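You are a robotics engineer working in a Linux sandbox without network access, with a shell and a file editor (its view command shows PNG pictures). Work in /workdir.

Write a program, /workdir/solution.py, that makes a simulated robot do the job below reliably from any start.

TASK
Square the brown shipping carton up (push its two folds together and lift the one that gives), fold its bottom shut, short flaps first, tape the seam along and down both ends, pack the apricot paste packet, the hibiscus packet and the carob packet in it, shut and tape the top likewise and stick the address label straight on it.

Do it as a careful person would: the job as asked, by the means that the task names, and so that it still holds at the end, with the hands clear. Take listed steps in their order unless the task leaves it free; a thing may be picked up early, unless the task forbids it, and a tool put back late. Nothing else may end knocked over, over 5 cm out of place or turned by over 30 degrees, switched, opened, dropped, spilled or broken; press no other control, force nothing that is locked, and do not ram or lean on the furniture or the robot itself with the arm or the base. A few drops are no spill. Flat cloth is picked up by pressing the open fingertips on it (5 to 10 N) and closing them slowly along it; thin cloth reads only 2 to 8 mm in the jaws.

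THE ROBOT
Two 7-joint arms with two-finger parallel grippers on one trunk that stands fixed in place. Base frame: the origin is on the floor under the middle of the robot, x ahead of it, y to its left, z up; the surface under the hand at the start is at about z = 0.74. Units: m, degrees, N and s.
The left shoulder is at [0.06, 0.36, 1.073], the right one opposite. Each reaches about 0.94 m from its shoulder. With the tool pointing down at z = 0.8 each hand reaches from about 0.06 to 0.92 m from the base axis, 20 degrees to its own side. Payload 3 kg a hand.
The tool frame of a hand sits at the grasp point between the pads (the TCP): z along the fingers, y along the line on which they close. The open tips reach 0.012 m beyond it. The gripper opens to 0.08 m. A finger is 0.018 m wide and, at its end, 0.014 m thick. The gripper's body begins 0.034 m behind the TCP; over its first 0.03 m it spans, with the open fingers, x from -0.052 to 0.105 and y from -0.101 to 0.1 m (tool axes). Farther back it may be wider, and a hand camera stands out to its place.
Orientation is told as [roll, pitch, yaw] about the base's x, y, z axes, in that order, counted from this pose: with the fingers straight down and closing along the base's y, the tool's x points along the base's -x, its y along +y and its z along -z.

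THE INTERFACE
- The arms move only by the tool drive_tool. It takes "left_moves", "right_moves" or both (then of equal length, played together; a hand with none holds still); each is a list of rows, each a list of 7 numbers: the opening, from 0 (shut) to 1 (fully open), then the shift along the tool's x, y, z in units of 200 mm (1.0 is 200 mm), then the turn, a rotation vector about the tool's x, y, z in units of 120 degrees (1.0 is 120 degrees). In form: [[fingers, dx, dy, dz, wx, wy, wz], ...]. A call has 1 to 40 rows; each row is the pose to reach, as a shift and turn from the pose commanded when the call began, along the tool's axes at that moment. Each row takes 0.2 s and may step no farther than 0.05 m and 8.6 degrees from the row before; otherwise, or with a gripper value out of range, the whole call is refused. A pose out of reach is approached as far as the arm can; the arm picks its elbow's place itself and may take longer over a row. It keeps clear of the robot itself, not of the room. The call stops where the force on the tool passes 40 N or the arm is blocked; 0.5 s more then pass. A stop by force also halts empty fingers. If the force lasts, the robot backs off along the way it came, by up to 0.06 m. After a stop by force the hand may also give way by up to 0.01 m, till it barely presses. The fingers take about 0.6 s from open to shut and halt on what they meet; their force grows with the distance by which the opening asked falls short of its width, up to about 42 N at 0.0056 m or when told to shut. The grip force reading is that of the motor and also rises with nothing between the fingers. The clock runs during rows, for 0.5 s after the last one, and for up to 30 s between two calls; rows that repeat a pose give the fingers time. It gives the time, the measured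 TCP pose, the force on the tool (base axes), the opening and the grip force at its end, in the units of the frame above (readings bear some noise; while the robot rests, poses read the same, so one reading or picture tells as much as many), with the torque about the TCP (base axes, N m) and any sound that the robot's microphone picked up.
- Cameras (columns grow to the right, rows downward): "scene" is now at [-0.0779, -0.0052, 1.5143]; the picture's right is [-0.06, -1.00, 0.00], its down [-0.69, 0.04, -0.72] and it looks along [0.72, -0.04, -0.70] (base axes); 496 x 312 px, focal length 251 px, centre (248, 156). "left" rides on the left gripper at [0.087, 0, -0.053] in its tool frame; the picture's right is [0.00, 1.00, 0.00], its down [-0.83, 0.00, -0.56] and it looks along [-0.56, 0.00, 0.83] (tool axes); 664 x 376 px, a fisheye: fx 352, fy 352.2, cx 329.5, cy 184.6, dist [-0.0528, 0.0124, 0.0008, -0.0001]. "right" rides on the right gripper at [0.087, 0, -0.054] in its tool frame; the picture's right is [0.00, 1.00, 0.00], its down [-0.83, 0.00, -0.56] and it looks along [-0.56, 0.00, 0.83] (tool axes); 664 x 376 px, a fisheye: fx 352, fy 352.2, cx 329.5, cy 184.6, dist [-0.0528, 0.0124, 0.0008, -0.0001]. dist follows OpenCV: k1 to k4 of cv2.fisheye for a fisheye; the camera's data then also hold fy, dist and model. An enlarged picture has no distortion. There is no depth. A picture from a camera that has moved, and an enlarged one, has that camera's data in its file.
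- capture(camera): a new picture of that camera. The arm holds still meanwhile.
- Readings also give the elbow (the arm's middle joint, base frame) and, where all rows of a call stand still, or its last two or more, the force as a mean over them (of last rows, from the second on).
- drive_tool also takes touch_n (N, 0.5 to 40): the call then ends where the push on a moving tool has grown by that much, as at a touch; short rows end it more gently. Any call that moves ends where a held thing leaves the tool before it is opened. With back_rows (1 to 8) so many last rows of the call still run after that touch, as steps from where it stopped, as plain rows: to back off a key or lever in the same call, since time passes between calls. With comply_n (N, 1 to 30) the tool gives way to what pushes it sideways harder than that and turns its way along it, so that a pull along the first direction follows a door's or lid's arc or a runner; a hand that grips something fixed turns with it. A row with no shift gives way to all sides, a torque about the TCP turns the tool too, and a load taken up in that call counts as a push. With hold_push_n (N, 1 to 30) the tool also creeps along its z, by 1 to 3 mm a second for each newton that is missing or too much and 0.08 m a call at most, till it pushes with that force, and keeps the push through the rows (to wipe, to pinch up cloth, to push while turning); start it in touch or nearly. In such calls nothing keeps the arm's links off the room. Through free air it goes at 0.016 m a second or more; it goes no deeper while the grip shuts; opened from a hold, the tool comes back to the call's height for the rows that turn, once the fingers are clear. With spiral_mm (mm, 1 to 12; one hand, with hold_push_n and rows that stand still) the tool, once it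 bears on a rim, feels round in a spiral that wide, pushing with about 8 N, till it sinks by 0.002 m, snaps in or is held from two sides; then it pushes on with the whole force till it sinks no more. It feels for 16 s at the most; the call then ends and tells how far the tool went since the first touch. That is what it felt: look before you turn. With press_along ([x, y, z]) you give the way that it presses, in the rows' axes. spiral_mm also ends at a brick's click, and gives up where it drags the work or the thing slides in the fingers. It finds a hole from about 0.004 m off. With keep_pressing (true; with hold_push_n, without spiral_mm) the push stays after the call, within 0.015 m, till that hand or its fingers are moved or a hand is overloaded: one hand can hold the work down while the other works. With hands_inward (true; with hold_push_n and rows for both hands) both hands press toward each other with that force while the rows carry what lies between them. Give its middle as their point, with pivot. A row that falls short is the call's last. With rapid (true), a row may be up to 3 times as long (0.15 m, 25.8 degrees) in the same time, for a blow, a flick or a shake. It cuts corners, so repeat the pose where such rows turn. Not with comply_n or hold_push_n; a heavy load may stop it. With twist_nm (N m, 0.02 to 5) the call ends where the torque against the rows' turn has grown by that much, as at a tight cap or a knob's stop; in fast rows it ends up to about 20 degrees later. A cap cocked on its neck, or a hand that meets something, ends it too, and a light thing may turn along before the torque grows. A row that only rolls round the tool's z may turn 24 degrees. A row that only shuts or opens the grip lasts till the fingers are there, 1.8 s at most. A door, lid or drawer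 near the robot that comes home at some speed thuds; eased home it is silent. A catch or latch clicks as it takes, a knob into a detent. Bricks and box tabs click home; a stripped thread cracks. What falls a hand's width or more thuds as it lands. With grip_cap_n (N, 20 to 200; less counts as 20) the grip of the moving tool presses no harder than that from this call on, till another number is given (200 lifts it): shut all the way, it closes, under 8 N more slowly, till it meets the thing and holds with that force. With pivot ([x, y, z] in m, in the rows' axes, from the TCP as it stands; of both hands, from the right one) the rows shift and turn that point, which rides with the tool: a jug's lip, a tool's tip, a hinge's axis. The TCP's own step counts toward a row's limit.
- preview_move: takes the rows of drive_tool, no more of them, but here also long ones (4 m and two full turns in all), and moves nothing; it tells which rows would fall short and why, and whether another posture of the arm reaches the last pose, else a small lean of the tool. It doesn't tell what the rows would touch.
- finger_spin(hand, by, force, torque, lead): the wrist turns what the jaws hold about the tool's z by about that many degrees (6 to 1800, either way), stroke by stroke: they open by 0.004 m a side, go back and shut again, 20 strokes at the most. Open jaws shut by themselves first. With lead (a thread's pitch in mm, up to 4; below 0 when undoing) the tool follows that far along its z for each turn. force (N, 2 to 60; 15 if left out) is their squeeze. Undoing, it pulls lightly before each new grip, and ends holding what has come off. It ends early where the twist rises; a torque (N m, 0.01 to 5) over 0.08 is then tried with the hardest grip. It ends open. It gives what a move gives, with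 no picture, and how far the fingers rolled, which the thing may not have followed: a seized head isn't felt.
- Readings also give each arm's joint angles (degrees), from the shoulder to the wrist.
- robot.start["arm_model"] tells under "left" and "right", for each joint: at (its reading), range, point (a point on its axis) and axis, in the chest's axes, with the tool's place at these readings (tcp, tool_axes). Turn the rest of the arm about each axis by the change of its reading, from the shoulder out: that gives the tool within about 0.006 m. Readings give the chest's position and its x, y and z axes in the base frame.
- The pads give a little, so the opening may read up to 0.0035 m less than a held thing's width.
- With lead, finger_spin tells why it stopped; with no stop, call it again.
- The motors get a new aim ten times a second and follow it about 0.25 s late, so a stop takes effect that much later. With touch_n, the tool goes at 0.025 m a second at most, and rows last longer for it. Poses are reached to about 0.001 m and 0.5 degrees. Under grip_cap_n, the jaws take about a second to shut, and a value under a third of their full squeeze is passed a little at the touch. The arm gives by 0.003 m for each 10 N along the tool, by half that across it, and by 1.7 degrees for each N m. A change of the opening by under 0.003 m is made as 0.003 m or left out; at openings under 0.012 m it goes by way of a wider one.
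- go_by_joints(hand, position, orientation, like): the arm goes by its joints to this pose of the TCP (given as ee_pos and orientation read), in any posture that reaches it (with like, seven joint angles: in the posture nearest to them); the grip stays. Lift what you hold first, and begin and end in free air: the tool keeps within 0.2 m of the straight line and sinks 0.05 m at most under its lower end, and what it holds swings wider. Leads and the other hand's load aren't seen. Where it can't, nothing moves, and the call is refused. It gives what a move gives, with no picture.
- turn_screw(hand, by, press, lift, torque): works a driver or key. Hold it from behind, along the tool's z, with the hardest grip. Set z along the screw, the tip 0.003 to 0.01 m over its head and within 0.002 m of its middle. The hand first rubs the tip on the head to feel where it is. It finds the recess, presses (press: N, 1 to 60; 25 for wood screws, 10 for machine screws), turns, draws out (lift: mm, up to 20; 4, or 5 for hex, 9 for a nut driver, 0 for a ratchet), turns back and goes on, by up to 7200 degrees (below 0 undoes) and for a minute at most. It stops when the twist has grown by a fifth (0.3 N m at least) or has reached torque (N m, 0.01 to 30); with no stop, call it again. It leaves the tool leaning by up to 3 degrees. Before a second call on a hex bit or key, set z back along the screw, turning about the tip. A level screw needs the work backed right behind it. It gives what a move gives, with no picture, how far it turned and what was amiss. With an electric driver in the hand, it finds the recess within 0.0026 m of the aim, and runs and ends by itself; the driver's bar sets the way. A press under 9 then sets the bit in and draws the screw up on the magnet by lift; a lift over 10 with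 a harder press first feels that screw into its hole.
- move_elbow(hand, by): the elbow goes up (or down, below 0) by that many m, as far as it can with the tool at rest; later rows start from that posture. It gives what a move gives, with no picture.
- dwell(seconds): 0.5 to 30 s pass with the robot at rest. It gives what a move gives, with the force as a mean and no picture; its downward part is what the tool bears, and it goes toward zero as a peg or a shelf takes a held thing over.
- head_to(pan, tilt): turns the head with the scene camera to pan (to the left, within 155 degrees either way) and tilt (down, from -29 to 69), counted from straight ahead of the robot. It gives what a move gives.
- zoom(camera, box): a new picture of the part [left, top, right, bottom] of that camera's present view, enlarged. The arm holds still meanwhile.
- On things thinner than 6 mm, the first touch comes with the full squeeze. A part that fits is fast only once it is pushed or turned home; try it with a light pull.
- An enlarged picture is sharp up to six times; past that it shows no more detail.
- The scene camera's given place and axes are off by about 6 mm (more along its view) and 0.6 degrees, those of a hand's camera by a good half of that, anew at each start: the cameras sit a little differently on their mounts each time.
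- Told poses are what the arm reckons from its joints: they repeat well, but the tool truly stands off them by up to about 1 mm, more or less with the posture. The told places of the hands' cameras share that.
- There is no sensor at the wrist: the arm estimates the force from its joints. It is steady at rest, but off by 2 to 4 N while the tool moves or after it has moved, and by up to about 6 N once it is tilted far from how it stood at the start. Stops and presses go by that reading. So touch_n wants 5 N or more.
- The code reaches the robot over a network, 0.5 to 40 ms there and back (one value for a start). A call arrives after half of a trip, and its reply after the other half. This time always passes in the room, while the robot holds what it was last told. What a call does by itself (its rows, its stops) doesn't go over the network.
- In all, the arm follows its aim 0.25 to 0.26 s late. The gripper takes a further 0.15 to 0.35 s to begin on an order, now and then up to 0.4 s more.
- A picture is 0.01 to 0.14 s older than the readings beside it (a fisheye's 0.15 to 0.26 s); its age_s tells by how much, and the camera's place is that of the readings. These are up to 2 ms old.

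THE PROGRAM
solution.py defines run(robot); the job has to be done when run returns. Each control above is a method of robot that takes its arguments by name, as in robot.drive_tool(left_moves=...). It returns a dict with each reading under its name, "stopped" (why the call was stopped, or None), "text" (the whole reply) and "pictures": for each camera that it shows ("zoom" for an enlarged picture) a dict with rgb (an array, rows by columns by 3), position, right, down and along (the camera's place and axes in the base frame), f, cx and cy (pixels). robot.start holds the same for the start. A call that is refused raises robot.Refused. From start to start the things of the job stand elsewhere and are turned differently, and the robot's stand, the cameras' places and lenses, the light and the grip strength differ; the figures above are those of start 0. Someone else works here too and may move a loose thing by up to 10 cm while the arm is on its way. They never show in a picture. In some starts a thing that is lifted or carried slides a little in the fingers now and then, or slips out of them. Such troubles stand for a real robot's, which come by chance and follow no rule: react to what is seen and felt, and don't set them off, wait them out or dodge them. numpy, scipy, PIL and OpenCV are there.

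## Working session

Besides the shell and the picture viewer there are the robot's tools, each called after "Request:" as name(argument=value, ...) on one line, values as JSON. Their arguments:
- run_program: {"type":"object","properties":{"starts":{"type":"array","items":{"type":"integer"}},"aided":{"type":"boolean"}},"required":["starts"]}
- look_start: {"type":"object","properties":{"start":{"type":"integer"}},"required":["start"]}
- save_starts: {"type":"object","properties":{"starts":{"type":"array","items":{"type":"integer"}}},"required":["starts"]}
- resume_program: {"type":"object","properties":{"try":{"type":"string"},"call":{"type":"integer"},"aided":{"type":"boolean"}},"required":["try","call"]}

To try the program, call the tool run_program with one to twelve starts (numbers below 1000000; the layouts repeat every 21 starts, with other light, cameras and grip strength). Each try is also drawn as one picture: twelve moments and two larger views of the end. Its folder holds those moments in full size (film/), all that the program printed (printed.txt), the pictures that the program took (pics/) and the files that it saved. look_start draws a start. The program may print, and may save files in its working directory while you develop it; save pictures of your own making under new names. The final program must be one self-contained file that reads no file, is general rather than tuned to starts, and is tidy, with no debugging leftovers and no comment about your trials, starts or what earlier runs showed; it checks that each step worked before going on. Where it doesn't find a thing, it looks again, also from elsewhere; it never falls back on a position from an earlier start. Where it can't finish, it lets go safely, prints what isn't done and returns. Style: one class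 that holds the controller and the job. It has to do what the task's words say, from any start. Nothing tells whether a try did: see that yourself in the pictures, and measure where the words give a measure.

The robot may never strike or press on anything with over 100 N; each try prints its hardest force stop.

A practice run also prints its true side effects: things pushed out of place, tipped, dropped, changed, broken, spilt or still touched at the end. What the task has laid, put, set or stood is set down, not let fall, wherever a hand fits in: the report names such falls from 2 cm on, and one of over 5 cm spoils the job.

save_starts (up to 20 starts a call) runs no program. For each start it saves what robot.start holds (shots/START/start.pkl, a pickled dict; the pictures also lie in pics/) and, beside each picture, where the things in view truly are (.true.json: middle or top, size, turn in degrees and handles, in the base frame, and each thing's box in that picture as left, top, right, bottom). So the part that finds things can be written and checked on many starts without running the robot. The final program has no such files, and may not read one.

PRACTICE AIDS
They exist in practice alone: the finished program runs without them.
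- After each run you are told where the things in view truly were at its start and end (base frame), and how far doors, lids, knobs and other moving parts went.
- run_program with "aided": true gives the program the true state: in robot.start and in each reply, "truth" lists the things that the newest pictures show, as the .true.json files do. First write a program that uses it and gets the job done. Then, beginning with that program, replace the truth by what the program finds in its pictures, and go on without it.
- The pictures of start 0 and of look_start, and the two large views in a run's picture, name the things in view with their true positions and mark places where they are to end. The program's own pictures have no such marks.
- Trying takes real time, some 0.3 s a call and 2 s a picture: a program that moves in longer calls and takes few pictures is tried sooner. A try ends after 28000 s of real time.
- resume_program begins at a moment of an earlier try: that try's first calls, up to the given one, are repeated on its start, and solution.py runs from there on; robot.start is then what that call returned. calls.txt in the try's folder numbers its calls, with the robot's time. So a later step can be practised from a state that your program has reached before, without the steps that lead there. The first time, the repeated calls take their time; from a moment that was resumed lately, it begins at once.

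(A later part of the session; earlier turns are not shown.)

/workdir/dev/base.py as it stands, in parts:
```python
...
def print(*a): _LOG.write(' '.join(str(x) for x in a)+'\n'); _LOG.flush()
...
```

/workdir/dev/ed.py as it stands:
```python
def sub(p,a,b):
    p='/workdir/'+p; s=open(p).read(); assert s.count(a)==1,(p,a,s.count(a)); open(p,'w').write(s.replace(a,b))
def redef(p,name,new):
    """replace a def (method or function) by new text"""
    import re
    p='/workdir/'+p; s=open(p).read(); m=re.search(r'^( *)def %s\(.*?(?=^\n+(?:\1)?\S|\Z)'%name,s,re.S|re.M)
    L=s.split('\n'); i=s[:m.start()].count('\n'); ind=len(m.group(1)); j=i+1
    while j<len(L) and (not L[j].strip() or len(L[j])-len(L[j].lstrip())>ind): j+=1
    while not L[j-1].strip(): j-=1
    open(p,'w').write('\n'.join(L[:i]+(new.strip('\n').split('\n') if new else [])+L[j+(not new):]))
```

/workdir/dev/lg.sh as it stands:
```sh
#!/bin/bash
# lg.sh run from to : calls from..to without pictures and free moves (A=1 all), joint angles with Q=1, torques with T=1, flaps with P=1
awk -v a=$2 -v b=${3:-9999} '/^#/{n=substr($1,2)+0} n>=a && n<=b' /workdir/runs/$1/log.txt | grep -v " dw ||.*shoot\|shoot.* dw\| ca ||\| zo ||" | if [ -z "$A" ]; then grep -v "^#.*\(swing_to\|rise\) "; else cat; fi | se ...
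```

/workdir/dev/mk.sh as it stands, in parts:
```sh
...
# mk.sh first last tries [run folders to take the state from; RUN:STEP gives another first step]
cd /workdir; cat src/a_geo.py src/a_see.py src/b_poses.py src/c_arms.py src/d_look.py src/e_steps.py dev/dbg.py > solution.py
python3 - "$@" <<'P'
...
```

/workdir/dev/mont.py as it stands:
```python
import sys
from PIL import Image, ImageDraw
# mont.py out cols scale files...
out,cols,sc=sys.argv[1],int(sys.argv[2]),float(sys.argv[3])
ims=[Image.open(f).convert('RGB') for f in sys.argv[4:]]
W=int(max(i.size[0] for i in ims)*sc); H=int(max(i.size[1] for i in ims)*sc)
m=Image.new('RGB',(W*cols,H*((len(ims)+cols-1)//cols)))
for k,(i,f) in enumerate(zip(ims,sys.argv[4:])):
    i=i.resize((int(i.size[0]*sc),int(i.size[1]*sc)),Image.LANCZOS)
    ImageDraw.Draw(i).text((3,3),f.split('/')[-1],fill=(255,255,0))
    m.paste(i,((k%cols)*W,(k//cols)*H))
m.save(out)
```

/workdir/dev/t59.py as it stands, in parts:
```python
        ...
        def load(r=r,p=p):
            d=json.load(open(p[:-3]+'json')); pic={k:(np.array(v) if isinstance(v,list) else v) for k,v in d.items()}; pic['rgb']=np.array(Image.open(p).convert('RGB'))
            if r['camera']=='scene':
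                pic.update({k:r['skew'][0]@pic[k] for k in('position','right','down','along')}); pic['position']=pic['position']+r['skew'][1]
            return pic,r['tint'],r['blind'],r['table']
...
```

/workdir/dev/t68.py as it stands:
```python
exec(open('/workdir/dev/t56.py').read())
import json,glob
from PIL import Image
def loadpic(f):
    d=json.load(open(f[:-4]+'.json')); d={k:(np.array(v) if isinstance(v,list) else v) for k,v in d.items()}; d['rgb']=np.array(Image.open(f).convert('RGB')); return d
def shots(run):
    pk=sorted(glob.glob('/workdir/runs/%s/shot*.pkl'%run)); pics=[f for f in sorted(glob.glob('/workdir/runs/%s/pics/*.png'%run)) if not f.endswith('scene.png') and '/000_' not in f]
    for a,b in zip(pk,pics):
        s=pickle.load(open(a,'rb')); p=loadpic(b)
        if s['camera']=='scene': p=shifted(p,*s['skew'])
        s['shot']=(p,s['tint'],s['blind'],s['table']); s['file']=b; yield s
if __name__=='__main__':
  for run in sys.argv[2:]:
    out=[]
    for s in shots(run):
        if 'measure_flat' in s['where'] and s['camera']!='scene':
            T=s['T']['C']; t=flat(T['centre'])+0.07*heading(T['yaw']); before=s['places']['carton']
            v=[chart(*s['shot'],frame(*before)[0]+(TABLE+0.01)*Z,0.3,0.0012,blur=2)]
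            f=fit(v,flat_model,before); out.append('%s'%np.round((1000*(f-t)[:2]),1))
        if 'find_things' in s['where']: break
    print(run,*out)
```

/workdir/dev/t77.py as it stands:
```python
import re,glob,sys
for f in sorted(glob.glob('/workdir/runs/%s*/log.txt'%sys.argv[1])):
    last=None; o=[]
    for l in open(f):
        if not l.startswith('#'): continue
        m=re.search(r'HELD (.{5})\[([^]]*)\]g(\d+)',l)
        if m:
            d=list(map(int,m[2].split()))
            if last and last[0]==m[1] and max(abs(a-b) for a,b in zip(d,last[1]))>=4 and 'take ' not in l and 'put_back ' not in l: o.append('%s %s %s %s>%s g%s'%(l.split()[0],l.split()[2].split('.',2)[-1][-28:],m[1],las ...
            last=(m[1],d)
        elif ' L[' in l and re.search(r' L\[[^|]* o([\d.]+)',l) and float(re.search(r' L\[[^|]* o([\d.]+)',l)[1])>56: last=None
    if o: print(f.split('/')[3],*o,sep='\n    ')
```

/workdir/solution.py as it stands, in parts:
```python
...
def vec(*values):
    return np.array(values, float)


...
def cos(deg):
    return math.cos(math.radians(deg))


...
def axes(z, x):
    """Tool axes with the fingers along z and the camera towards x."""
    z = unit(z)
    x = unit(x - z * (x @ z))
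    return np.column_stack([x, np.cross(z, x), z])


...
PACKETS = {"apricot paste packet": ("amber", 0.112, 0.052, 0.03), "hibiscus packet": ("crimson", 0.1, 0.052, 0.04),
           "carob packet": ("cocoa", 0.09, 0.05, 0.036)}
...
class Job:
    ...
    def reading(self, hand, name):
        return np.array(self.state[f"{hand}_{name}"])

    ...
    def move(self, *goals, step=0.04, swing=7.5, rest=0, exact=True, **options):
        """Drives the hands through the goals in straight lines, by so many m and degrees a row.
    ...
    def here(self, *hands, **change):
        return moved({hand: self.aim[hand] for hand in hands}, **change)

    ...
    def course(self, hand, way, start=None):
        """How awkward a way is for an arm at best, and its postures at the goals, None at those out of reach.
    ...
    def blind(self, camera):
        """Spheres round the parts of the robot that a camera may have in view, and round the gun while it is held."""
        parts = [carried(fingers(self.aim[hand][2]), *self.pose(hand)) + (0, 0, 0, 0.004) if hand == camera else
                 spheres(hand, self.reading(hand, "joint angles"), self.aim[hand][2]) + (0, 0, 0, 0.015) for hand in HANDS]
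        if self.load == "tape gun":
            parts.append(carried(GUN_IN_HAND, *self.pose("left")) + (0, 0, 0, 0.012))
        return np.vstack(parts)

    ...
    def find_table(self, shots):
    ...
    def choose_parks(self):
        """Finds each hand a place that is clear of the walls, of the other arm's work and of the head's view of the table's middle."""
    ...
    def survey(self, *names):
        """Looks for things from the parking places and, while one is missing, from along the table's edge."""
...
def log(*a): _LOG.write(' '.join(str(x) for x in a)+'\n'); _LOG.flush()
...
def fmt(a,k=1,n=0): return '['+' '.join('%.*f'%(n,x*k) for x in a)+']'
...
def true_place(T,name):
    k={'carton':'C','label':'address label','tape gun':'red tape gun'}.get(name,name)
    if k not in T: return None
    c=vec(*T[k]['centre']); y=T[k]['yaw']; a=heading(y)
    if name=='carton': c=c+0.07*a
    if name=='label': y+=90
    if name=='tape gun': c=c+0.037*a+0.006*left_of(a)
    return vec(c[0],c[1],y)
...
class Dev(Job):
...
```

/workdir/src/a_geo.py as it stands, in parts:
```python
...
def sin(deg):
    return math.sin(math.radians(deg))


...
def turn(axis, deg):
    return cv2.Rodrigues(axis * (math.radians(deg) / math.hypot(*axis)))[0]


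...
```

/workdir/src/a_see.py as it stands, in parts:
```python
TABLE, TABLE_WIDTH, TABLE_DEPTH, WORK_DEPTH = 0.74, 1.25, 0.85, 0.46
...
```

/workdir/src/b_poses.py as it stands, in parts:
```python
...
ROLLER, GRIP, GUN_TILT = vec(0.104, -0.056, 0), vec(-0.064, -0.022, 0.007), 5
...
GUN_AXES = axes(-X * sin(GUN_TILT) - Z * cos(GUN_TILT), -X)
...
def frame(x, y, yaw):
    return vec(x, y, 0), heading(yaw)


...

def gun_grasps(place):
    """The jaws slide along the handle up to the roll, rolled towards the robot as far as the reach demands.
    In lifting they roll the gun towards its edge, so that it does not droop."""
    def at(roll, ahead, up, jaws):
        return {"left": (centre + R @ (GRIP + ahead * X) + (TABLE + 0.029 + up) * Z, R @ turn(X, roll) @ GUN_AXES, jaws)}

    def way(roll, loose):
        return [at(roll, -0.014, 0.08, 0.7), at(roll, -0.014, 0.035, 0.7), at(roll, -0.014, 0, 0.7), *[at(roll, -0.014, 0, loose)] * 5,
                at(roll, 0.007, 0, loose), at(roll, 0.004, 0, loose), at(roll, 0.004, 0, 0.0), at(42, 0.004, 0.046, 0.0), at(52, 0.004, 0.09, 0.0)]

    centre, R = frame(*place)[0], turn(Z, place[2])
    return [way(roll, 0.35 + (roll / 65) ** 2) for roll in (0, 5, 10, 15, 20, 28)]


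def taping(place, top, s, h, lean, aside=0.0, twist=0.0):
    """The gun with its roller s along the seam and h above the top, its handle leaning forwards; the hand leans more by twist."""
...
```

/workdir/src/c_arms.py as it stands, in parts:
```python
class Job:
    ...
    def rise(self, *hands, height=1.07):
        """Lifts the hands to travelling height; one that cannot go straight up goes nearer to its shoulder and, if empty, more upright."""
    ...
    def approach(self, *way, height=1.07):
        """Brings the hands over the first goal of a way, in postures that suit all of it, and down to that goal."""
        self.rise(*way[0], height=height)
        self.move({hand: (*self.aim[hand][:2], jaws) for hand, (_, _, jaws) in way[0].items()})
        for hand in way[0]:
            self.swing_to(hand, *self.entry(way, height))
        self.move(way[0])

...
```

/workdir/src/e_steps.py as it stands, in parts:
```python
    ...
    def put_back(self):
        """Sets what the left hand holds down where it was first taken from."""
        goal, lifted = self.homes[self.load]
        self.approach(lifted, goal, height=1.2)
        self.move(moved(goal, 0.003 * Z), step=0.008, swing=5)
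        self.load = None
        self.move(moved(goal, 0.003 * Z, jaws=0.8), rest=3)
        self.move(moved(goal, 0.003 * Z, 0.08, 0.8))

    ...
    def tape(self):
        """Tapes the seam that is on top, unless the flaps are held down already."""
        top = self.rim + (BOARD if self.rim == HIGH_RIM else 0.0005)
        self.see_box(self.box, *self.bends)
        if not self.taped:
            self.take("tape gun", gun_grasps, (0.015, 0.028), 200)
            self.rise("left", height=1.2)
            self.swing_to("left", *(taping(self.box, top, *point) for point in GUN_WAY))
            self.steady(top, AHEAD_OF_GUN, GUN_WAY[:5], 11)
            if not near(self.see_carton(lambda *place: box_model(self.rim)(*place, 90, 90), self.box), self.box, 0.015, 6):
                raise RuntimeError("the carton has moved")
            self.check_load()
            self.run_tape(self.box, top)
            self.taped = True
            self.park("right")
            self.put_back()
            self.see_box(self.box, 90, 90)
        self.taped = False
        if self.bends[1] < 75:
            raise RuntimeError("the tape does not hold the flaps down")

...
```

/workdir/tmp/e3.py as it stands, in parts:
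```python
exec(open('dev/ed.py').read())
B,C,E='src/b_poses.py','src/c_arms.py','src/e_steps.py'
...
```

View /workdir/runs/085_start14/film.png

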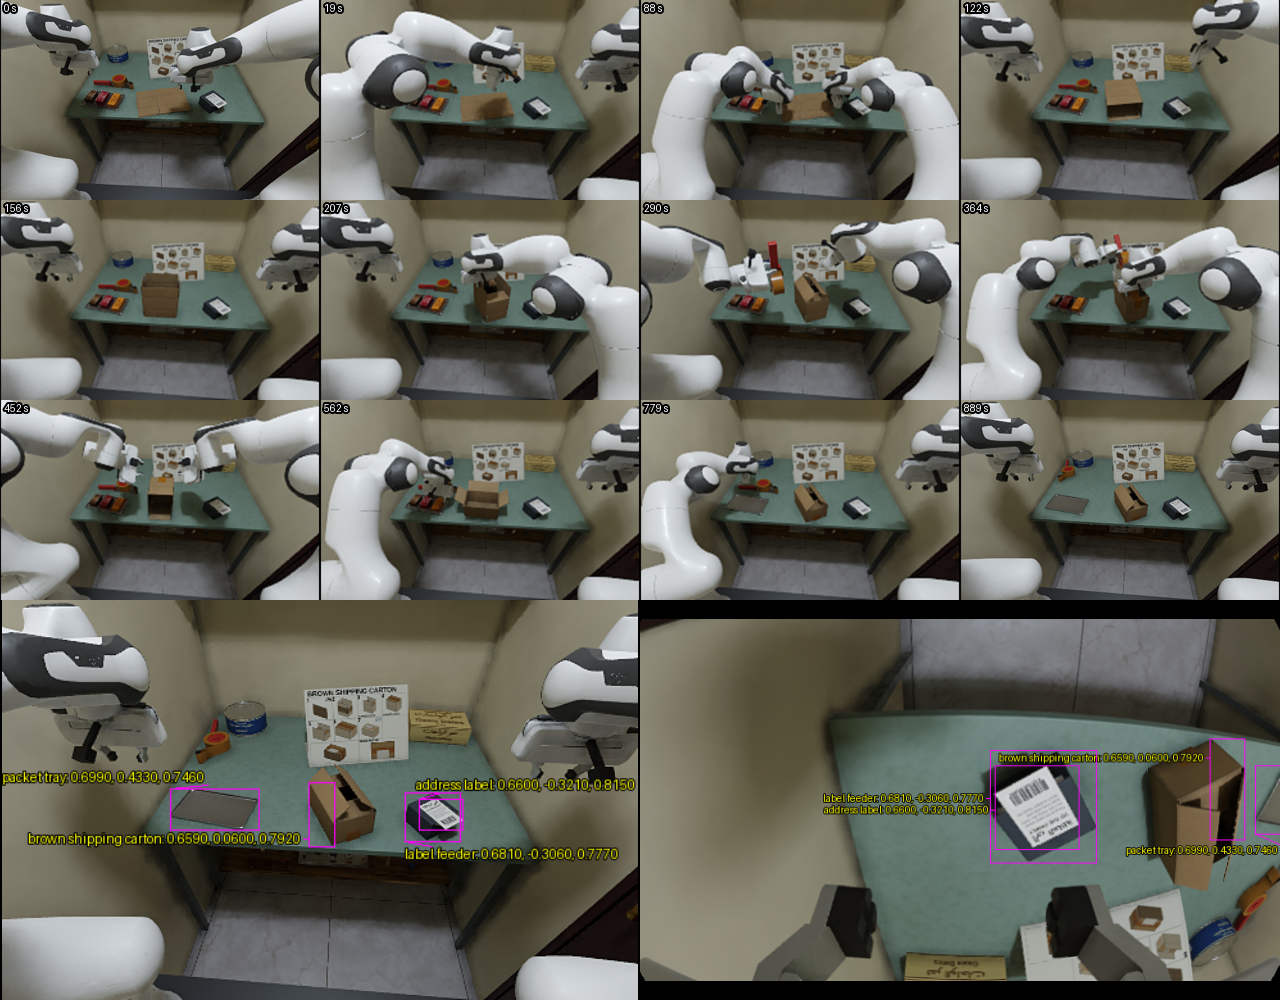

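```bash
cd /workdir && ls runs/085_start19/pics | grep png | tail -22 | tr '\n' ' '; sed -n '386,396p' runs/085_start19/calls.txt | cut -c1-160; grep -n "def gun_model" -B1 -A14 src/a_see.py; grep -n "^THINGS\|^BULK\|^PACKETS\|^LIKE" -A4 src/a_see.py | cut -c1-200; grep -n "def search" -A22 src/a_see.py; grep -n "WORK_DEPTH" src/a_geo.py src/a_see.py | head -3
```

```text
266_zoom.png 267_zoom.png 282_zoom.png 283_zoom.png 295_zoom.png 310_zoom.png 316_left.png 322_zoom.png 339_left.png 346_zoom.png 361_left.png 367_zoom.png 381_zoom.png 394_zoom.png 395_zoom.png 409_zoom.png 426_zoom.png 427_zoom.png 433_left.png 446_zoom.png 452_left.png 463_zoom.png 386 814.3 s capture
387 816.3 s drive_tool
388 821.1 s drive_tool
389 823.3 s drive_tool
390 826.2 s drive_tool
391 827.1 s drive_tool
392 829.6 s dwell
393 831.4 s drive_tool
394 832.5 s drive_tool
395 834.1 s drive_tool
396 836.1 s go_by_joints
195-
196:def gun_model(x, y, yaw):
197-    """x, y: the middle of the roll; yaw: from the handle to the head."""
198-    return [("red", block(x, y, yaw, (-0.126, -0.022, 0.029), (0.064, 0.011, 0.015))),
199-            ("orange", disc(x, y, 0.053, 0.005, 0.053)), ("red", disc(x, y, 0.036, 0.056, 0.058))]
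200-
201-
202-def label_model(x, y, yaw):
203-    """x, y: the middle of the label; yaw: from its free end to the feeder's back."""
204-    return [("dark", block(x, y, yaw, (0.028, 0, FEEDER / 2), (0.052, 0.056, FEEDER / 2))),
205-            ("pale", block(x, y, yaw, (0.003, 0, FEEDER), (LABEL_LONG / 2 + 0.003, LABEL_WIDE / 2 + 0.002, 0)))]
206-
207-
208-def stuck_label_model(x, y, yaw):
209-    return [("blank", block(x, y, yaw, (0, 0, WALL + BOARD), (LABEL_LONG / 2, LABEL_WIDE / 2, 0)))]
210-
216:LIKE = 0.25
217-
218:PACKETS = {"apricot paste packet": ("amber", 0.112, 0.052, 0.03), "hibiscus packet": ("crimson", 0.1, 0.052, 0.04),
219-           "carob packet": ("cocoa", 0.09, 0.05, 0.036)}
220-
221-# For each thing its model and the colour, size and height of the patch that gives it away.
222:THINGS = {"carton": (flat_model, "brown", 0.25, 0.01), "label": (label_model, "grey", 0.08, FEEDER), "tape gun": (gun_model, "red", 0.07, 0.058),
223-          **{name: (packet_model(colour, *size), colour, 0.06, size[2]) for name, (colour, *size) in PACKETS.items()}}
224-
225-# The blocks that things take up.
226:BULK = {"label": [(0.028, 0, 0, 0.057, 0.06, FEEDER), (0, 0, FEEDER, 0.057, 0.042, 0)], "tray": [(0, 0, 0, 0.135, 0.075, 0.012)],
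227-        "tape gun": [(0.03, -0.008, 0, 0.087, 0.062, 0.058), (-0.12, -0.022, 0, 0.07, 0.011, 0.044)],
228-        **{name: [(0, 0, 0, length / 2, width / 2, TRAY + height)] for name, (_, length, width, height) in PACKETS.items()}}
124:def search(views, model, colour, size, allowed, yaws=range(0, 360, 10), extra=()):
125-    """Fits of a model to the likeliest patches of a colour that are about size across; allowed(x, y) tells where."""
126-    def turned(x, y, *_):
127-        return max(((x, y, yaw, *extra) for yaw in yaws), key=lambda seed: agreement(views, model(*seed)))
128-
129-    pitch, corner = views[0]["pitch"], views[0]["corner"]
130-    patches = np.maximum(sum(view[colour] for view in views) / np.maximum(1, sum(view["seen"] for view in views)), 0)
131-    patches = cv2.GaussianBlur(patches, (0, 0), size / pitch / 3) - cv2.GaussianBlur(patches, (0, 0), size / pitch)
132-    rows, columns = np.nonzero((patches == cv2.dilate(patches, np.ones((9, 9)))) & (patches > 0.03))
133-    peaks = [corner[:2] + pitch * vec(columns[k], rows[k]) for k in np.argsort(-patches[rows, columns])]
134-    seeds = [turned(*peak) for peak in [peak for peak in peaks if allowed(*peak)][:8]]
135-    seeds.sort(key=lambda seed: -likeness(views, model(*seed)))
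136-    return [fit(views, model, turned(*fit(views, model, seed))) for seed in seeds[:3]]
137-
138-
139-def block(x, y, yaw, middle, half):
140-    """Corners of a block whose middle is given in the frame that stands on the table at x, y, turned by yaw."""
141-    return vec(x, y, TABLE) + (CUBE * half + middle) @ turn(Z, yaw).T
142-
143-
144-def outline(place, half):
145-    """Points round a rectangle just over the table, as spheres of no size."""
146-    corners = block(*place, (0, 0, 0.01), (*half, 0))[[0, 2, 6, 4]]
src/a_see.py:3:TABLE, TABLE_WIDTH, TABLE_DEPTH, WORK_DEPTH = 0.74, 1.25, 0.85, 0.46
```

```bash
cd /workdir && python3 - <<'P'
import pickle,glob
for r in (14,18,19,20):
    f=sorted(glob.glob('runs/085_start%d/shot*.pkl'%r))[-1]; print(r,pickle.load(open(f,'rb'))['T'].get('red tape gun'))
P
for r in 14 18 19 20; do ls runs/085_start$r/pics/*zoom.png | tail -1; done > tmp/l.txt; python3 dev/mont.py tmp/m.png 2 0.7 $(cat tmp/l.txt)
```

```text
14 {'name': 'red tape gun', 'centre': [1.114, 0.558, 0.769], 'size': [0.307, 0.125, 0.058], 'yaw': -169.0, 'tilt': 0, 'foot_top_z': [0.74, 0.798], 'handles': [[1.202, 0.593, 0.769]]}
18 {'name': 'red tape gun', 'centre': [1.175, 0.367, 0.767], 'size': [0.307, 0.125, 0.058], 'yaw': -55.0, 'tilt': 176, 'foot_top_z': [0.727, 0.808], 'handles': [[1.136, 0.453, 0.761]]}
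19 {'name': 'red tape gun', 'centre': [0.95, 0.31, 0.769], 'size': [0.307, 0.125, 0.058], 'yaw': -128.0, 'tilt': 0, 'foot_top_z': [0.74, 0.798], 'handles': [[0.994, 0.394, 0.769]]}
20 {'name': 'red tape gun', 'centre': [1.047, 0.291, 0.789], 'size': [0.307, 0.125, 0.058], 'yaw': -116.0, 'tilt': 90, 'foot_top_z': [0.676, 0.903], 'handles': [[1.088, 0.375, 0.772]]}
```

View /workdir/tmp/m.png

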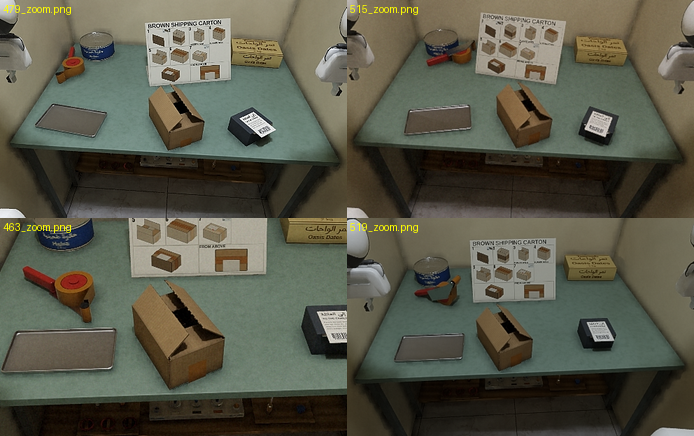

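```bash
cd /workdir && sed -i 's/>=4 and/>=3 and/' dev/t77.py && python3 dev/t77.py 085 | head -30; python3 - <<'P'
exec(open('dev/ed.py').read())
redef('src/b_poses.py','gun_grasps','''
def gun_grasps(place):
    """The jaws slide along the handle up to the roll, rolled towards the robot as far as the reach demands.
    They lift the gun level, so that it lands flat if it slips."""
    def at(roll, ahead, up, jaws, aside=0.0):
        return {"left": (centre + R @ (GRIP + (ahead, aside, 0)) + (TABLE + 0.029 + up) * Z, R @ turn(X, roll) @ GUN_AXES, jaws)}

    def way(roll, loose):
        return [at(roll, -0.014, 0.08, 0.7), at(roll, -0.014, 0.035, 0.7), at(roll, -0.014, 0, 0.7), *[at(roll, -0.014, 0, loose)] * 5,
                at(roll, 0.007, 0, loose), at(roll, 0.004, 0, loose), at(roll, 0.004, 0, 0.0),
                at(roll, 0.004, 0.04, 0.0), at(0, 0.004, 0.09, 0.0, -0.207 * sin(roll))]

    centre, R = frame(*place)[0], turn(Z, place[2])
    return [way(roll, 0.35 + (roll / 65) ** 2) for roll in (0, 5, 10, 15, 20, 28)]
''')
sub('src/e_steps.py','self.rise("left", height=1.2)','self.rise("left", height=1.15)')
sub('src/e_steps.py','self.approach(lifted, goal, height=1.2)','self.approach(lifted, goal, height=1.15)')
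P
dev/mk.sh 16 17 3 085_start14 085_start18 085_start19 085_start20
```

```text
085_start12
    #188 tape.run_tape red t [-36, 13, 5]>[-36, 16, 5] g22
    #193 tape.run_tape red t [-36, 15, 6]>[-35, 18, 6] g22
    #472 tape.run_tape.tape_wall.roll red t [-35, 12, 6]>[-36, 9, 5] g22
    #475 tape.run_tape red t [-36, 11, 6]>[-34, 16, 6] g22
085_start14
    #186 e.put_back.approach.swing_to red t [-35, 12, 4]>[-34, 18, 5] g22
085_start15
    #175 tape.run_tape red t [-37, 12, 6]>[-38, 15, 6] g22
    #482 tape.run_tape.tape_wall.roll red t [-34, 15, 7]>[-36, 12, 7] g22
    #486 tape.run_tape red t [-37, 13, 7]>[-37, 16, 6] g22
085_start14 resume at call 371
085_start18 resume at call 404
085_start19 resume at call 380
085_start20 resume at call 405
```

Request:
resume_program(try="085_start14", call=371, aided=true)

```text
start 14: the program ran to its end; ended at 1049 s after 159 calls; force stops 0; side effects: none; picture: runs/086_start14/film.png
truly, at the start (base frame, m): brown shipping carton middle [0.697, 0.092, 0.742], turned -78.0 degrees; apricot paste packet middle [0.686, 0.349, 0.759], turned 171.0 degrees; brown shipping carton inside top [0.653, 0.083, 0.813], turned -78.0 degrees; hibiscus packet middle [0.699, 0.433, 0.764], turned 171.0 degrees; carob packet middle [0.712, 0.517, 0.762], turned 171.0 degrees; address label middle [0.66, -0.321, 0.815], turned -56.0 degrees; brown shipping carton back bottom flap middle [0.641, -0.062, 0.751], turned to 0.0 degrees (shut 90.0, open 0.0); brown shipping carton back wall middle [0.725, -0.045, 0.751], turned to 178.0 degrees (shut 90.0, open 0.0); label feeder middle [0.681, -0.306, 0.777], turned -56.0 degrees; brown shipping carton front bottom flap middle [0.612, 0.075, 0.742], turned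 to 0.0 degrees (shut 90.0, open 0.0); brown shipping carton left bottom flap middle [0.609, 0.11, 0.748], turned to 0.0 degrees (shut 90.0, open 0.0); packet tray middle [0.699, 0.433, 0.746], turned 81.0 degrees; brown shipping carton back top flap middle [0.81, -0.027, 0.751], turned to 0.0 degrees (shut 90.0, open 0.0); brown shipping carton left wall middle [0.69, 0.127, 0.748], turned to 2.0 degrees (shut 90.0, open 0.0); brown shipping carton front top flap middle [0.781, 0.11, 0.742], turned to 0.0 degrees (shut 90.0, open 0.0); brown shipping carton left top flap middle [0.77, 0.144, 0.748], turned to 0.0 degrees (shut 90.0, open 0.0)
truly, at the end (base frame, m): brown shipping carton middle [0.66, 0.061, 0.792], turned 26.0 degrees; address label middle [0.66, -0.321, 0.815], turned -56.0 degrees; label feeder middle [0.681, -0.306, 0.777], turned -56.0 degrees; packet tray middle [0.699, 0.433, 0.746], turned 81.0 degrees
truly, parts that move: brown shipping carton back bottom flap turns from 90 (shut) to 0 (open) degrees: 0 at the start, 0 to 90.3 on the way, 90 at the end; brown shipping carton back wall turns from 90 (shut) to 0 (open) degrees: 178 at the start, 45 to 178 on the way, 90.9 at the end; brown shipping carton front bottom flap turns from 90 (shut) to 0 (open) degrees: 0 at the start, -0.1 to 90.4 on the way, 90 at the end; brown shipping carton left bottom flap turns from 90 (shut) to 0 (open) degrees: 0 at the start, 0 to 150.8 on the way, 89.7 at the end; brown shipping carton back top flap turns from 90 (shut) to 0 (open) degrees: 0 at the start, -87.7 to 90.3 on the way, 90.3 at the end; brown shipping carton left wall turns from 90 (shut) to 0 (open) degrees: 2 at the start, 2 to 135 on the way, 89.1 at the end; brown shipping carton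 front top flap turns from 90 (shut) to 0 (open) degrees: 0 at the start, -87.9 to 90.4 on the way, 90.3 at the end; brown shipping carton left top flap turns from 90 (shut) to 0 (open) degrees: 0 at the start, -88.3 to 139.1 on the way, 90 at the end
Could not tape the top: the tape did not catch
The carton is packed, taped and labelled.
```

```bash
cd /workdir; cat dev/t72.py | head -20; python3 dev/t72.py x 085_start12 085_start14 085_start15 085_start10 085_start18 085_start20
```

```text
exec(open('/workdir/dev/t68.py').read().split('\nif __name__')[0])
# the end wall that faces the robot just after turning over
ims=[]
for run in sys.argv[2:]:
    g=[l for l in open('/workdir/runs/%s/log.txt'%run) if 'HELD red' in l]; g=g and g[0].split(']g')[1][:2]
    for s in shots(run):
        if 'turn_over' not in s['where']: continue
        T=s['T']['C']; c=flat(T['centre']); u=heading(T['yaw']); nn=left_of(u); c=c+nn*0.0718*np.sign(nn@(flat(s['box'])-c)); p=s['shot'][0]
        import itertools
        st=pickle.load(open('/workdir/runs/%s/state09.pkl'%run,'rb')); c=flat(st['box']); u=heading(st['box'][2])
        sg=np.sign((p['position']-c)@u); o=c+sg*u*(HALF_LONG+BOARD)
        a=np.arange(-0.09,0.09,0.001); z=np.arange(0.87,0.69,-0.001)
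        pts=o+a[None,:,None]*left_of(sg*u)+z[:,None,None]*Z; px=project(p,pts).astype(np.float32)
        im=cv2.remap(p['rgb'],px,None,cv2.INTER_CUBIC); im=np.clip(im*1.5,0,255).astype(np.uint8).copy()
        cv2.putText(im,'%s g%s'%(run,g),(2,12),0,0.45,(255,255,0),1); ims.append(im); break
ims+=[0*ims[0]]*(-len(ims)%8)
Image.fromarray(np.vstack([np.hstack(ims[i:i+8]) for i in range(0,len(ims),8)])).save('/workdir/tmp/m.png')
```

View /workdir/tmp/m.png

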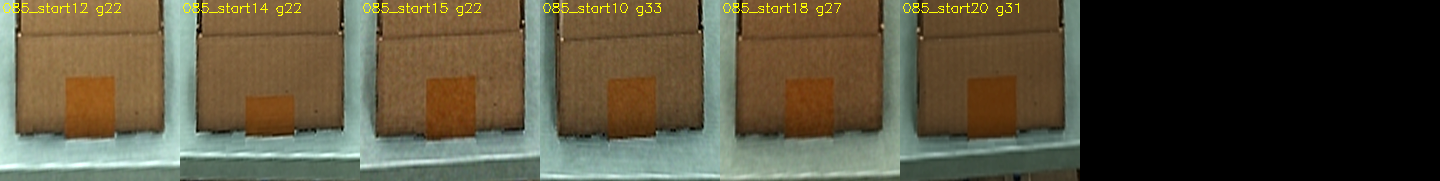

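```bash
cd /workdir && A=1 dev/lg.sh 086_start14 378 445 | grep "HELD\|NOTE\|FAILED\|SPOT" | sed 's/ || .*HELD red t/ /' | cut -c1-150
```

```text
   SPOT tape gun 0.31 [885 371 275] err [-1 12 2]
#381 tape.take L[858 430 776] F[-0 -0 1] o23.6 [-35 17 4]g22 tilt4/10
#382 tape.take L[823 427 865] F[0 1 -4] o22.0 [-36 17 6]g22 tilt3/0
#383 tape.rise L[782 423 1149] F[1 -2 -3] o22.0 [-34 17 12]g22 tilt12/0
#384 tape.swing_to go | L[673 225 1154] F[-0 -3 -5] o22.0 [-32 17 17]g22 tilt50/57
#385 tape.swing_to go | L[589 164 1117] F[0 -3 -5] o22.0 [-32 17 17]g22 tilt81/73
#386 tape.swing_to go | L[513 166 1084] F[0 -2 -4] o22.0 [-31 17 18]g22 tilt110/90
#387 tape.steady.approach R[474 -433 1123] F[-1 0 -0] o80.0 [-32 17 17]g22 tilt110/90
#388 tape.steady.approach.swing_to go | R[662 -267 1089] F[-1 2 -1] o80.0 [-31 17 17]g22 tilt110/90
#389 tape.steady.approach.swing_to go | R[775 -78 985] F[-4 2 -1] o80.0 [-31 17 18]g22 tilt110/90
#390 tape.steady.approach R[776 -78 940] F[-4 2 -1] o80.0 [-31 17 17]g22 tilt110/90
#391 tape.steady R[735 13 919] F[-2 1 -1] o80.0 [-31 17 17]g22 tilt110/90
#392 tape.steady R[736 14 864] F[-5 3 6] o65.7 [-32 17 18]g23 tilt110/90
#393 tape.steady R[736 14 860] F[-7 2 8] o65.5 [-32 17 18]g22 tilt110/90
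#394 tape.steady R[736 14 860] F[-7 2 11] o65.7 [-32 17 18]g22 tilt110/90
#395 tape.steady R[736 14 859] F[-10 1 17] o66.3 [-32 17 18]g22 tilt110/90
#397 tape.run_tape L[439 -107 921] F[-1 -1 -5] o22.0 [-32 16 18]g22 tilt106/90
#398 tape.run_tape.tape_wall.roll L[452 -101 921] F[0 -1 -4] o22.0 [-32 17 18]g22 tilt106/90
#399 tape.run_tape.tape_wall.roll L[455 -100 922] F[-1 -1 -4] o22.0 [-32 17 17]g22 tilt106/90
#400 tape.run_tape.tape_wall.roll L[458 -99 921] F[-0 -1 -4] o22.0 [-32 17 17]g22 tilt106/90
#401 tape.run_tape.tape_wall.roll L[460 -97 921] F[0 -1 -4] o22.0 [-32 17 17]g22 tilt106/90
#402 tape.run_tape.tape_wall.roll L[463 -96 921] F[-0 -1 -4] o22.0 [-32 17 17]g22 tilt106/90
#403 tape.run_tape.tape_wall.roll L[465 -96 921] F[-3 -2 -4] o22.0 [-32 16 17]g21 tilt106/90
#404 tape.run_tape.tape_wall.roll L[467 -95 921] F[-4 -2 -4] o22.0 [-32 17 17]g22 tilt106/90
#405 tape.run_tape.tape_wall.roll L[468 -94 921] F[-5 -3 -4] o22.0 [-32 17 17]g22 tilt106/90
#406 tape.run_tape.tape_wall.roll L[468 -95 921] F[-5 -3 -4] o22.0 [-32 18 16]g22 tilt106/90
#407 tape.run_tape.tape_wall.roll L[468 -95 922] F[-5 -3 -4] o22.0 [-32 17 17]g22 tilt106/90
#408 tape.run_tape.tape_wall.roll L[469 -94 921] F[-5 -2 -5] o22.2 [-32 18 17]g23 tilt107/90
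#409 tape.run_tape.tape_wall.roll L[470 -94 921] F[-6 -3 -5] o22.4 [-32 18 17]g22 tilt107/90
#410 tape.run_tape.tape_wall.roll L[470 -94 921] F[-6 -3 -6] o23.4 [-31 19 18]g22 tilt106/90
#411 tape.run_tape.tape_wall.roll L[470 -94 921] F[-6 -4 -6] o24.3 [-31 21 17]g22 tilt106/90
#412 tape.run_tape.tape_wall.roll L[470 -94 921] F[-7 -3 -5] o25.5 [-31 23 17]g22 tilt106/90
#413 tape.run_tape.tape_wall.roll L[473 -93 955] F[-0 -2 -5] o23.6 [-34 20 17]g22 tilt107/90
#414 tape.run_tape L[451 -102 929] F[-0 -2 -4] o22.0 [-37 17 17]g22 tilt106/90
FAILED 16 RuntimeError('the tape did not catch') | run_tape:1376 < tape:1317 < f:1602
#415 BACK.wait dw [-36 17 17]g22 tilt106/90
#416 BACK.withdraw R[736 12 889] F[-2 1 -2] o66.1 [-36 17 17]g22 tilt106/90
#417 BACK.let_go.withdraw R[736 13 919] F[-3 2 -3] o66.1 [-36 17 17]g22 tilt106/90
#418 BACK.let_go.withdraw R[800 -133 969] F[-3 1 0] o66.1 [-36 17 17]g22 tilt106/90
#419 BACK.park.rise R[800 -134 1069] F[-2 1 -2] o66.1 [-36 17 17]g22 tilt106/90
#420 BACK.park.swing_to go | R[662 -310 1126] F[-2 2 -1] o66.1 [-37 17 17]g22 tilt106/90
#421 BACK.park.swing_to go | R[473 -433 1123] F[0 1 0] o66.1 [-36 17 17]g22 tilt106/90
#422 BACK.put_back.approach.rise L[452 -102 1150] F[0 -1 -5] o22.0 [-36 16 17]g22 tilt106/90
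#423 BACK.put_back.approach L[453 -102 1150] F[0 -1 -5] o22.0 [-36 17 17]g22 tilt106/90
#424 BACK.put_back.approach.swing_to go | L[523 -61 1150] F[-0 -2 -4] o22.0 [-36 17 17]g23 tilt81/73
#425 BACK.put_back.approach.swing_to go | L[623 24 1149] F[-0 -2 -4] o22.0 [-36 18 17]g22 tilt53/57
#426 BACK.put_back.approach.swing_to go | L[756 116 1150] F[1 -1 -4] o22.0 [-35 18 17]g22 tilt41/60
#427 BACK.put_back.approach.swing_to go | L[856 279 1169] F[1 -0 -5] o22.0 [-35 18 18]g22 tilt45/59
#428 BACK.put_back.approach.swing_to go | L[864 430 1149] F[-0 0 -2] o22.0 [-32 17 23]g22 tilt56/52
#429 BACK.put_back.approach L[865 430 867] F[1 -0 -3] o22.0 [-32 18 22]g22 tilt57/52
#430 BACK.put_back L[865 431 780] F[2 -1 -0] o22.0 [-40 18 6]g22 tilt10/10
   SPOT tape gun 0.25 [895 369 276] err [1 12 2]
```

```bash
cd /workdir && cat > tmp/x2.py <<'P'

def trial(s,*a):
    s.find_table([(picture, s.tint[camera], s.blind(camera), None) for camera, picture in s.robot.start["pictures"].items()]); s.choose_parks(); s.survey('carton','tape gun',*PACKETS)
    def at(place,tilt,z,roll,ahead,up,jaws,aside=0):
        centre, R = frame(*place)[0], turn(Z, place[2]); A=axes(-X * sin(tilt) - Z * cos(tilt), -X)
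        return {"left": (centre + R @ vec(-0.064+ahead,-0.022+aside,z) + (TABLE + 0.029 + up) * Z, R @ turn(X, roll) @ A, jaws)}
    def gun(): return s.robot.T['red tape gun']
    first=True
    for tilt,z,push,drop in ((5,0.007,0.004,0),(0,0.007,0.006,0),(-5,0.003,0.005,0),(-10,0.0,0.004,0),(-10,-0.006,0.003,0),(-18,0.0,0.002,0),(-25,0.003,0.002,0),(-5,0.003,0.005,0.3),(-5,0.003,0.005,0.3)):
        place=s.places['tape gun'] if first else true_place(s.robot.T,'tape gun')
        roll=min((0,5,10,15,20,28),key=lambda r:s.course('left',[at(place,tilt,z,r,0,0,0)])[0]+r/10); loose=0.35+(roll/65)**2
        g=functools.partial(at,place,tilt,z)
        if first: s.approach(g(roll,-0.014,0.08,0.7),g(roll,0,0,0)); place=true_place(s.robot.T,'tape gun'); g=functools.partial(at,place,tilt,z); home=place; first=False
        s.move(g(roll,-0.014,0.06,0.7),g(roll,-0.014,0.03,0.7),exact=False)
        s.move(g(roll,-0.014,0,0.7),*[g(roll,-0.014,0,loose)]*5,g(roll,push+0.002,0,loose),g(roll,push,0,loose),step=0.01,exact=False)
        s.move(g(roll,push,0,0.0),rest=5,grip_cap_n=200); t0=gun()['tilt']
        back=-0.207*sin(roll)
        s.move(g(roll,push,0.04,0.0),g(0,push,0.09,0.0,back),step=0.008,exact=False); t1=gun()['tilt']
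        s.move(g(0,push,0.3,0.0,back-0.03),exact=False); t2=gun()['tilt']
        s.move(g(0,push,0.3,0.0,back-0.03),rest=20,exact=False); t3=gun()['tilt']
        log('   EXP tilt',tilt,'z',z,'push',push,'roll',roll,'droop',t0,t1,t2,t3,'grip %.0f'%s.reading('left','grip_force'),'T',fmt(s.reading('left','torque'),1,2))
        if drop:
            before=true_place(s.robot.T,'tape gun')
            s.move(s.here('left',jaws=0.32),rest=8) ; log('   DROP',fmt((true_place(s.robot.T,'tape gun')-before)*(1000,1000,1)),gun())
            s.move(s.here('left',jaws=0.7),rest=3)
        else:
            g=functools.partial(at,home,tilt,z)
            s.move(g(0,push,0.09,0.0,back),g(roll,push,0.04,0.0),exact=False); s.move(g(roll,push,0.002,0.0),step=0.008,exact=False); s.move(g(roll,push,0.002,0.7),rest=3,exact=False); s.move(g(roll,-0.01,0.06,0.7),exact=False)
Dev.drive=trial
P
dev/mk.sh 0 99 3; cat tmp/x2.py >> solution.py
```

```text
(no output)
```

Request:
run_program(starts=[12,15], aided=true)

```text
start 12: the program ran to its end; ended at 238 s after 100 calls; force stops 0; side effects: none; picture: runs/087_start12/film.png
truly, at the start (base frame, m): brown shipping carton middle [0.715, -0.007, 0.742], turned -110.0 degrees; apricot paste packet middle [0.677, 0.433, 0.759], turned 6.0 degrees; brown shipping carton inside top [0.673, 0.008, 0.813], turned -110.0 degrees; hibiscus packet middle [0.686, 0.349, 0.764], turned 6.0 degrees; carob packet middle [0.695, 0.264, 0.762], turned 6.0 degrees; address label middle [0.648, -0.343, 0.815], turned -91.0 degrees; brown shipping carton back wall middle [0.667, -0.139, 0.751], turned to 178.0 degrees (shut 90.0, open 0.0); brown shipping carton back bottom flap middle [0.586, -0.109, 0.751], turned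 to 0.0 degrees (shut 90.0, open 0.0); brown shipping carton right bottom flap middle [0.578, -0.143, 0.744], turned to -0.0 degrees (shut 90.0, open 0.0); brown shipping carton back top flap middle [0.748, -0.168, 0.751], turned to 0.0 degrees (shut 90.0, open 0.0); packet tray middle [0.686, 0.349, 0.746], turned -84.0 degrees; label feeder middle [0.674, -0.344, 0.777], turned -91.0 degrees; brown shipping carton front bottom flap middle [0.634, 0.022, 0.742], turned to 0.0 degrees (shut 90.0, open 0.0); brown shipping carton left wall middle [0.727, 0.026, 0.748], turned to 2.0 degrees (shut 90.0, open 0.0); brown shipping carton front top flap middle [0.796, -0.037, 0.742], turned to 0.0 degrees (shut 90.0, open 0.0); brown shipping carton left bottom flap middle [0.65, 0.054, 0.748], turned to 0.0 degrees (shut 90.0, open 0.0)
truly, at the end (base frame, m): brown shipping carton middle [0.715, -0.007, 0.742], turned -110.0 degrees; apricot paste packet middle [0.675, 0.433, 0.759], turned 7.0 degrees; brown shipping carton inside top [0.673, 0.008, 0.813], turned -110.0 degrees; hibiscus packet middle [0.686, 0.349, 0.764], turned 6.0 degrees; carob packet middle [0.695, 0.264, 0.762], turned 6.0 degrees; address label middle [0.648, -0.343, 0.815], turned -91.0 degrees; red tape gun middle [0.817, 0.32, 0.774], turned -98.0 degrees; packet tray middle [0.686, 0.349, 0.746], turned -84.0 degrees; label feeder middle [0.674, -0.344, 0.777], turned -91.0 degrees
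truly, parts that move: brown shipping carton back wall turns from 90 (shut) to 0 (open) degrees: 178 at the start, 178 to 178 on the way, 178 at the end; brown shipping carton back bottom flap turns from 90 (shut) to 0 (open) degrees: 0 at the start, 0 to 0 on the way, 0 at the end; brown shipping carton right bottom flap turns from 90 (shut) to 0 (open) degrees: -0 at the start, -0 to -0 on the way, -0 at the end; brown shipping carton back top flap turns from 90 (shut) to 0 (open) degrees: 0 at the start, 0 to 0 on the way, 0 at the end; brown shipping carton front bottom flap turns from 90 (shut) to 0 (open) degrees: 0 at the start, 0 to 0 on the way, 0 at the end; brown shipping carton left wall turns from 90 (shut) to 0 (open) degrees: 2 at the start, 2 to 2 on the way, 2 at the end; brown shipping carton front top flap turns from 90 (shut) to 0 (open) degrees: 0 at the start, 0 to 0 on the way, 0 at the end; brown shipping carton left bottom flap turns from 90 (shut) to 0 (open) degrees: 0 at the start, 0 to 0 on the way, 0 at the end

start 15: the program crashed; ended at 180 s after 78 calls; force stops 0; side effects: parcel gun is still touched; picture: runs/087_start15/film.png
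truly, at the start (base frame, m): brown shipping carton middle [0.7, 0.03, 0.742], turned -87.0 degrees; apricot paste packet middle [0.661, 0.418, 0.759], turned 16.0 degrees; brown shipping carton inside top [0.656, 0.027, 0.813], turned -87.0 degrees; hibiscus packet middle [0.685, 0.337, 0.764], turned 16.0 degrees; carob packet middle [0.709, 0.255, 0.762], turned 16.0 degrees; address label middle [0.645, -0.434, 0.815], turned -66.0 degrees; brown shipping carton back bottom flap middle [0.622, -0.115, 0.751], turned to 0.0 degrees (shut 90.0, open 0.0); packet tray middle [0.685, 0.337, 0.746], turned -74.0 degrees; brown shipping carton back wall middle [0.709, -0.11, 0.751], turned to 178.0 degrees (shut 90.0, open 0.0); brown shipping carton left bottom flap middle [0.616, 0.06, 0.748], turned to 0.0 degrees (shut 90.0, open 0.0); brown shipping carton front bottom flap middle [0.614, 0.025, 0.742], turned to 0.0 degrees (shut 90.0, open 0.0); brown shipping carton left wall middle [0.698, 0.065, 0.748], turned to 2.0 degrees (shut 90.0, open 0.0); label feeder middle [0.668, -0.424, 0.777], turned -66.0 degrees; brown shipping carton back top flap middle [0.795, -0.105, 0.751], turned to 0.0 degrees (shut 90.0, open 0.0); brown shipping carton left top flap middle [0.78, 0.07, 0.748], turned to 0.0 degrees (shut 90.0, open 0.0); red tape gun middle [0.89, 0.296, 0.769], turned -96.0 degrees
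truly, at the end (base frame, m): brown shipping carton middle [0.7, 0.03, 0.742], turned -87.0 degrees; apricot paste packet middle [0.661, 0.418, 0.759], turned 16.0 degrees; brown shipping carton inside top [0.656, 0.027, 0.813], turned -87.0 degrees; hibiscus packet middle [0.685, 0.337, 0.764], turned 16.0 degrees; carob packet middle [0.709, 0.255, 0.762], turned 16.0 degrees; address label middle [0.645, -0.434, 0.815], turned -66.0 degrees; red tape gun middle [0.855, 0.278, 0.838], turned -97.0 degrees; packet tray middle [0.685, 0.337, 0.746], turned -74.0 degrees; brown shipping carton left top flap middle [0.78, 0.07, 0.748], turned to 0.0 degrees (shut 90.0, open 0.0); brown shipping carton front top flap middle [0.786, 0.035, 0.742], turned to 0.0 degrees (shut 90.0, open 0.0); brown shipping carton left wall middle [0.698, 0.065, 0.748], turned to 2.0 degrees (shut 90.0, open 0.0); brown shipping carton left bottom flap middle [0.616, 0.06, 0.748], turned to 0.0 degrees (shut 90.0, open 0.0); brown shipping carton front bottom flap middle [0.614, 0.025, 0.742], turned to 0.0 degrees (shut 90.0, open 0.0); label feeder middle [0.668, -0.424, 0.777], turned -66.0 degrees; brown shipping carton back top flap middle [0.795, -0.105, 0.751], turned to 0.0 degrees (shut 90.0, open 0.0); large halva tin middle [1.275, 0.36, 0.785], turned -90.0 degrees
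truly, parts that move: brown shipping carton back bottom flap turns from 90 (shut) to 0 (open) degrees: 0 at the start, 0 to 0 on the way, 0 at the end; brown shipping carton back wall turns from 90 (shut) to 0 (open) degrees: 178 at the start, 178 to 178 on the way, 178 at the end; brown shipping carton left bottom flap turns from 90 (shut) to 0 (open) degrees: 0 at the start, 0 to 0 on the way, 0 at the end; brown shipping carton front bottom flap turns from 90 (shut) to 0 (open) degrees: 0 at the start, 0 to 0 on the way, 0 at the end; brown shipping carton left wall turns from 90 (shut) to 0 (open) degrees: 2 at the start, 2 to 2 on the way, 2 at the end; brown shipping carton back top flap turns from 90 (shut) to 0 (open) degrees: 0 at the start, 0 to 0 on the way, 0 at the end; brown shipping carton left top flap turns from 90 (shut) to 0 (open) degrees: 0 at the start, 0 to 0 on the way, 0 at the end; brown shipping carton front top flap turns from 90 (shut) to 0 (open) degrees: 0 at the start, 0 to 0 on the way, 0 at the end
Traceback (most recent call last):
  File "solution.py", line 1614, in run
    j.drive(first,99,3)
    ~~~~~~~^^^^^^^^^^^^
  File "solution.py", line 1632, in trial
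    s.move(g(roll,push,0.04,0.0),g(0,push,0.09,0.0,back),step=0.008,exact=False); t1=gun()['tilt']
    ~~~~~~^^^^^^^^^^^^^^^^^^^^^^^^^^^^^^^^^^^^^^^^^^^^^^^^^^^^^^^^^^^^^^^^^^^^^^
  File "solution.py", line 669, in move
    raise RuntimeError(failed)
RuntimeError: stopped in row 14 (left hand): the arm was blocked (forearm on something outside); the commanded pose is now the measured one
```

```bash
cd /workdir; grep -h "EXP\|DROP\|NOTE" runs/087_start1[25]/log.txt | cut -c1-220
```

```text
   EXP tilt 5 z 0.007 push 0.004 roll 10 droop 9 0 0 0 grip 22 T [0.32 -0.35 -0.08]
   EXP tilt 0 z 0.007 push 0.006 roll 15 droop 9 1 3 3 grip 22 T [0.20 -0.20 0.16]
   EXP tilt -5 z 0.003 push 0.005 roll 10 droop 1 1 11 11 grip 22 T [0.08 0.02 0.08]
   EXP tilt -10 z 0.0 push 0.004 roll 10 droop 2 0 2 2 grip 22 T [-0.15 -0.09 0.12]
   EXP tilt -10 z -0.006 push 0.003 roll 10 droop 2 1 4 4 grip 22 T [0.03 -0.11 0.01]
   EXP tilt -18 z 0.0 push 0.002 roll 10 droop 4 1 1 1 grip 22 T [0.14 -0.01 0.14]
   EXP tilt -25 z 0.003 push 0.002 roll 15 droop 15 5 5 5 grip 22 T [0.01 0.05 0.12]
   EXP tilt -5 z 0.003 push 0.005 roll 15 droop 7 0 4 4 grip 22 T [0.11 -0.16 -0.02]
   NOTE 91 ['heard: thud']
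   DROP [-8 -23 -1] {'name': 'red tape gun', 'centre': [0.818, 0.337, 0.769], 'size': [0.307, 0.125, 0.058], 'yaw': -81.0, 'tilt': 0, 'foot_top_z': [0.74, 0.798], 'handles': [[0.786, 0.427, 0.769]]}
   EXP tilt -5 z 0.003 push 0.005 roll 0 droop 0 1 3 3 grip 22 T [0.14 0.03 -0.03]
   NOTE 99 ['heard: thud']
   DROP [15 -8 -17] {'name': 'red tape gun', 'centre': [0.817, 0.32, 0.774], 'size': [0.307, 0.125, 0.058], 'yaw': -98.0, 'tilt': 11, 'foot_top_z': [0.73, 0.817], 'handles': [[0.813, 0.415, 0.775]]}
   EXP tilt 5 z 0.007 push 0.004 roll 10 droop 4 0 3 3 grip 22 T [0.31 -0.07 0.30]
   EXP tilt 0 z 0.007 push 0.006 roll 15 droop 13 2 11 11 grip 22 T [0.20 -0.17 0.30]
   EXP tilt -5 z 0.003 push 0.005 roll 15 droop 10 1 7 7 grip 22 T [0.54 -0.12 0.23]
   EXP tilt -10 z 0.0 push 0.004 roll 15 droop 9 0 7 7 grip 23 T [0.36 -0.17 0.24]
   EXP tilt -10 z -0.006 push 0.003 roll 15 droop 10 1 5 5 grip 22 T [0.13 -0.24 0.18]
   EXP tilt -18 z 0.0 push 0.002 roll 15 droop 8 0 1 1 grip 22 T [0.47 -0.05 0.40]
   NOTE 78 ['the left forearm leant on something, up to 13 N', 'stopped in row 14 (left hand): the arm was blocked (forearm on something outside); the commanded pose is now the measured one']
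```

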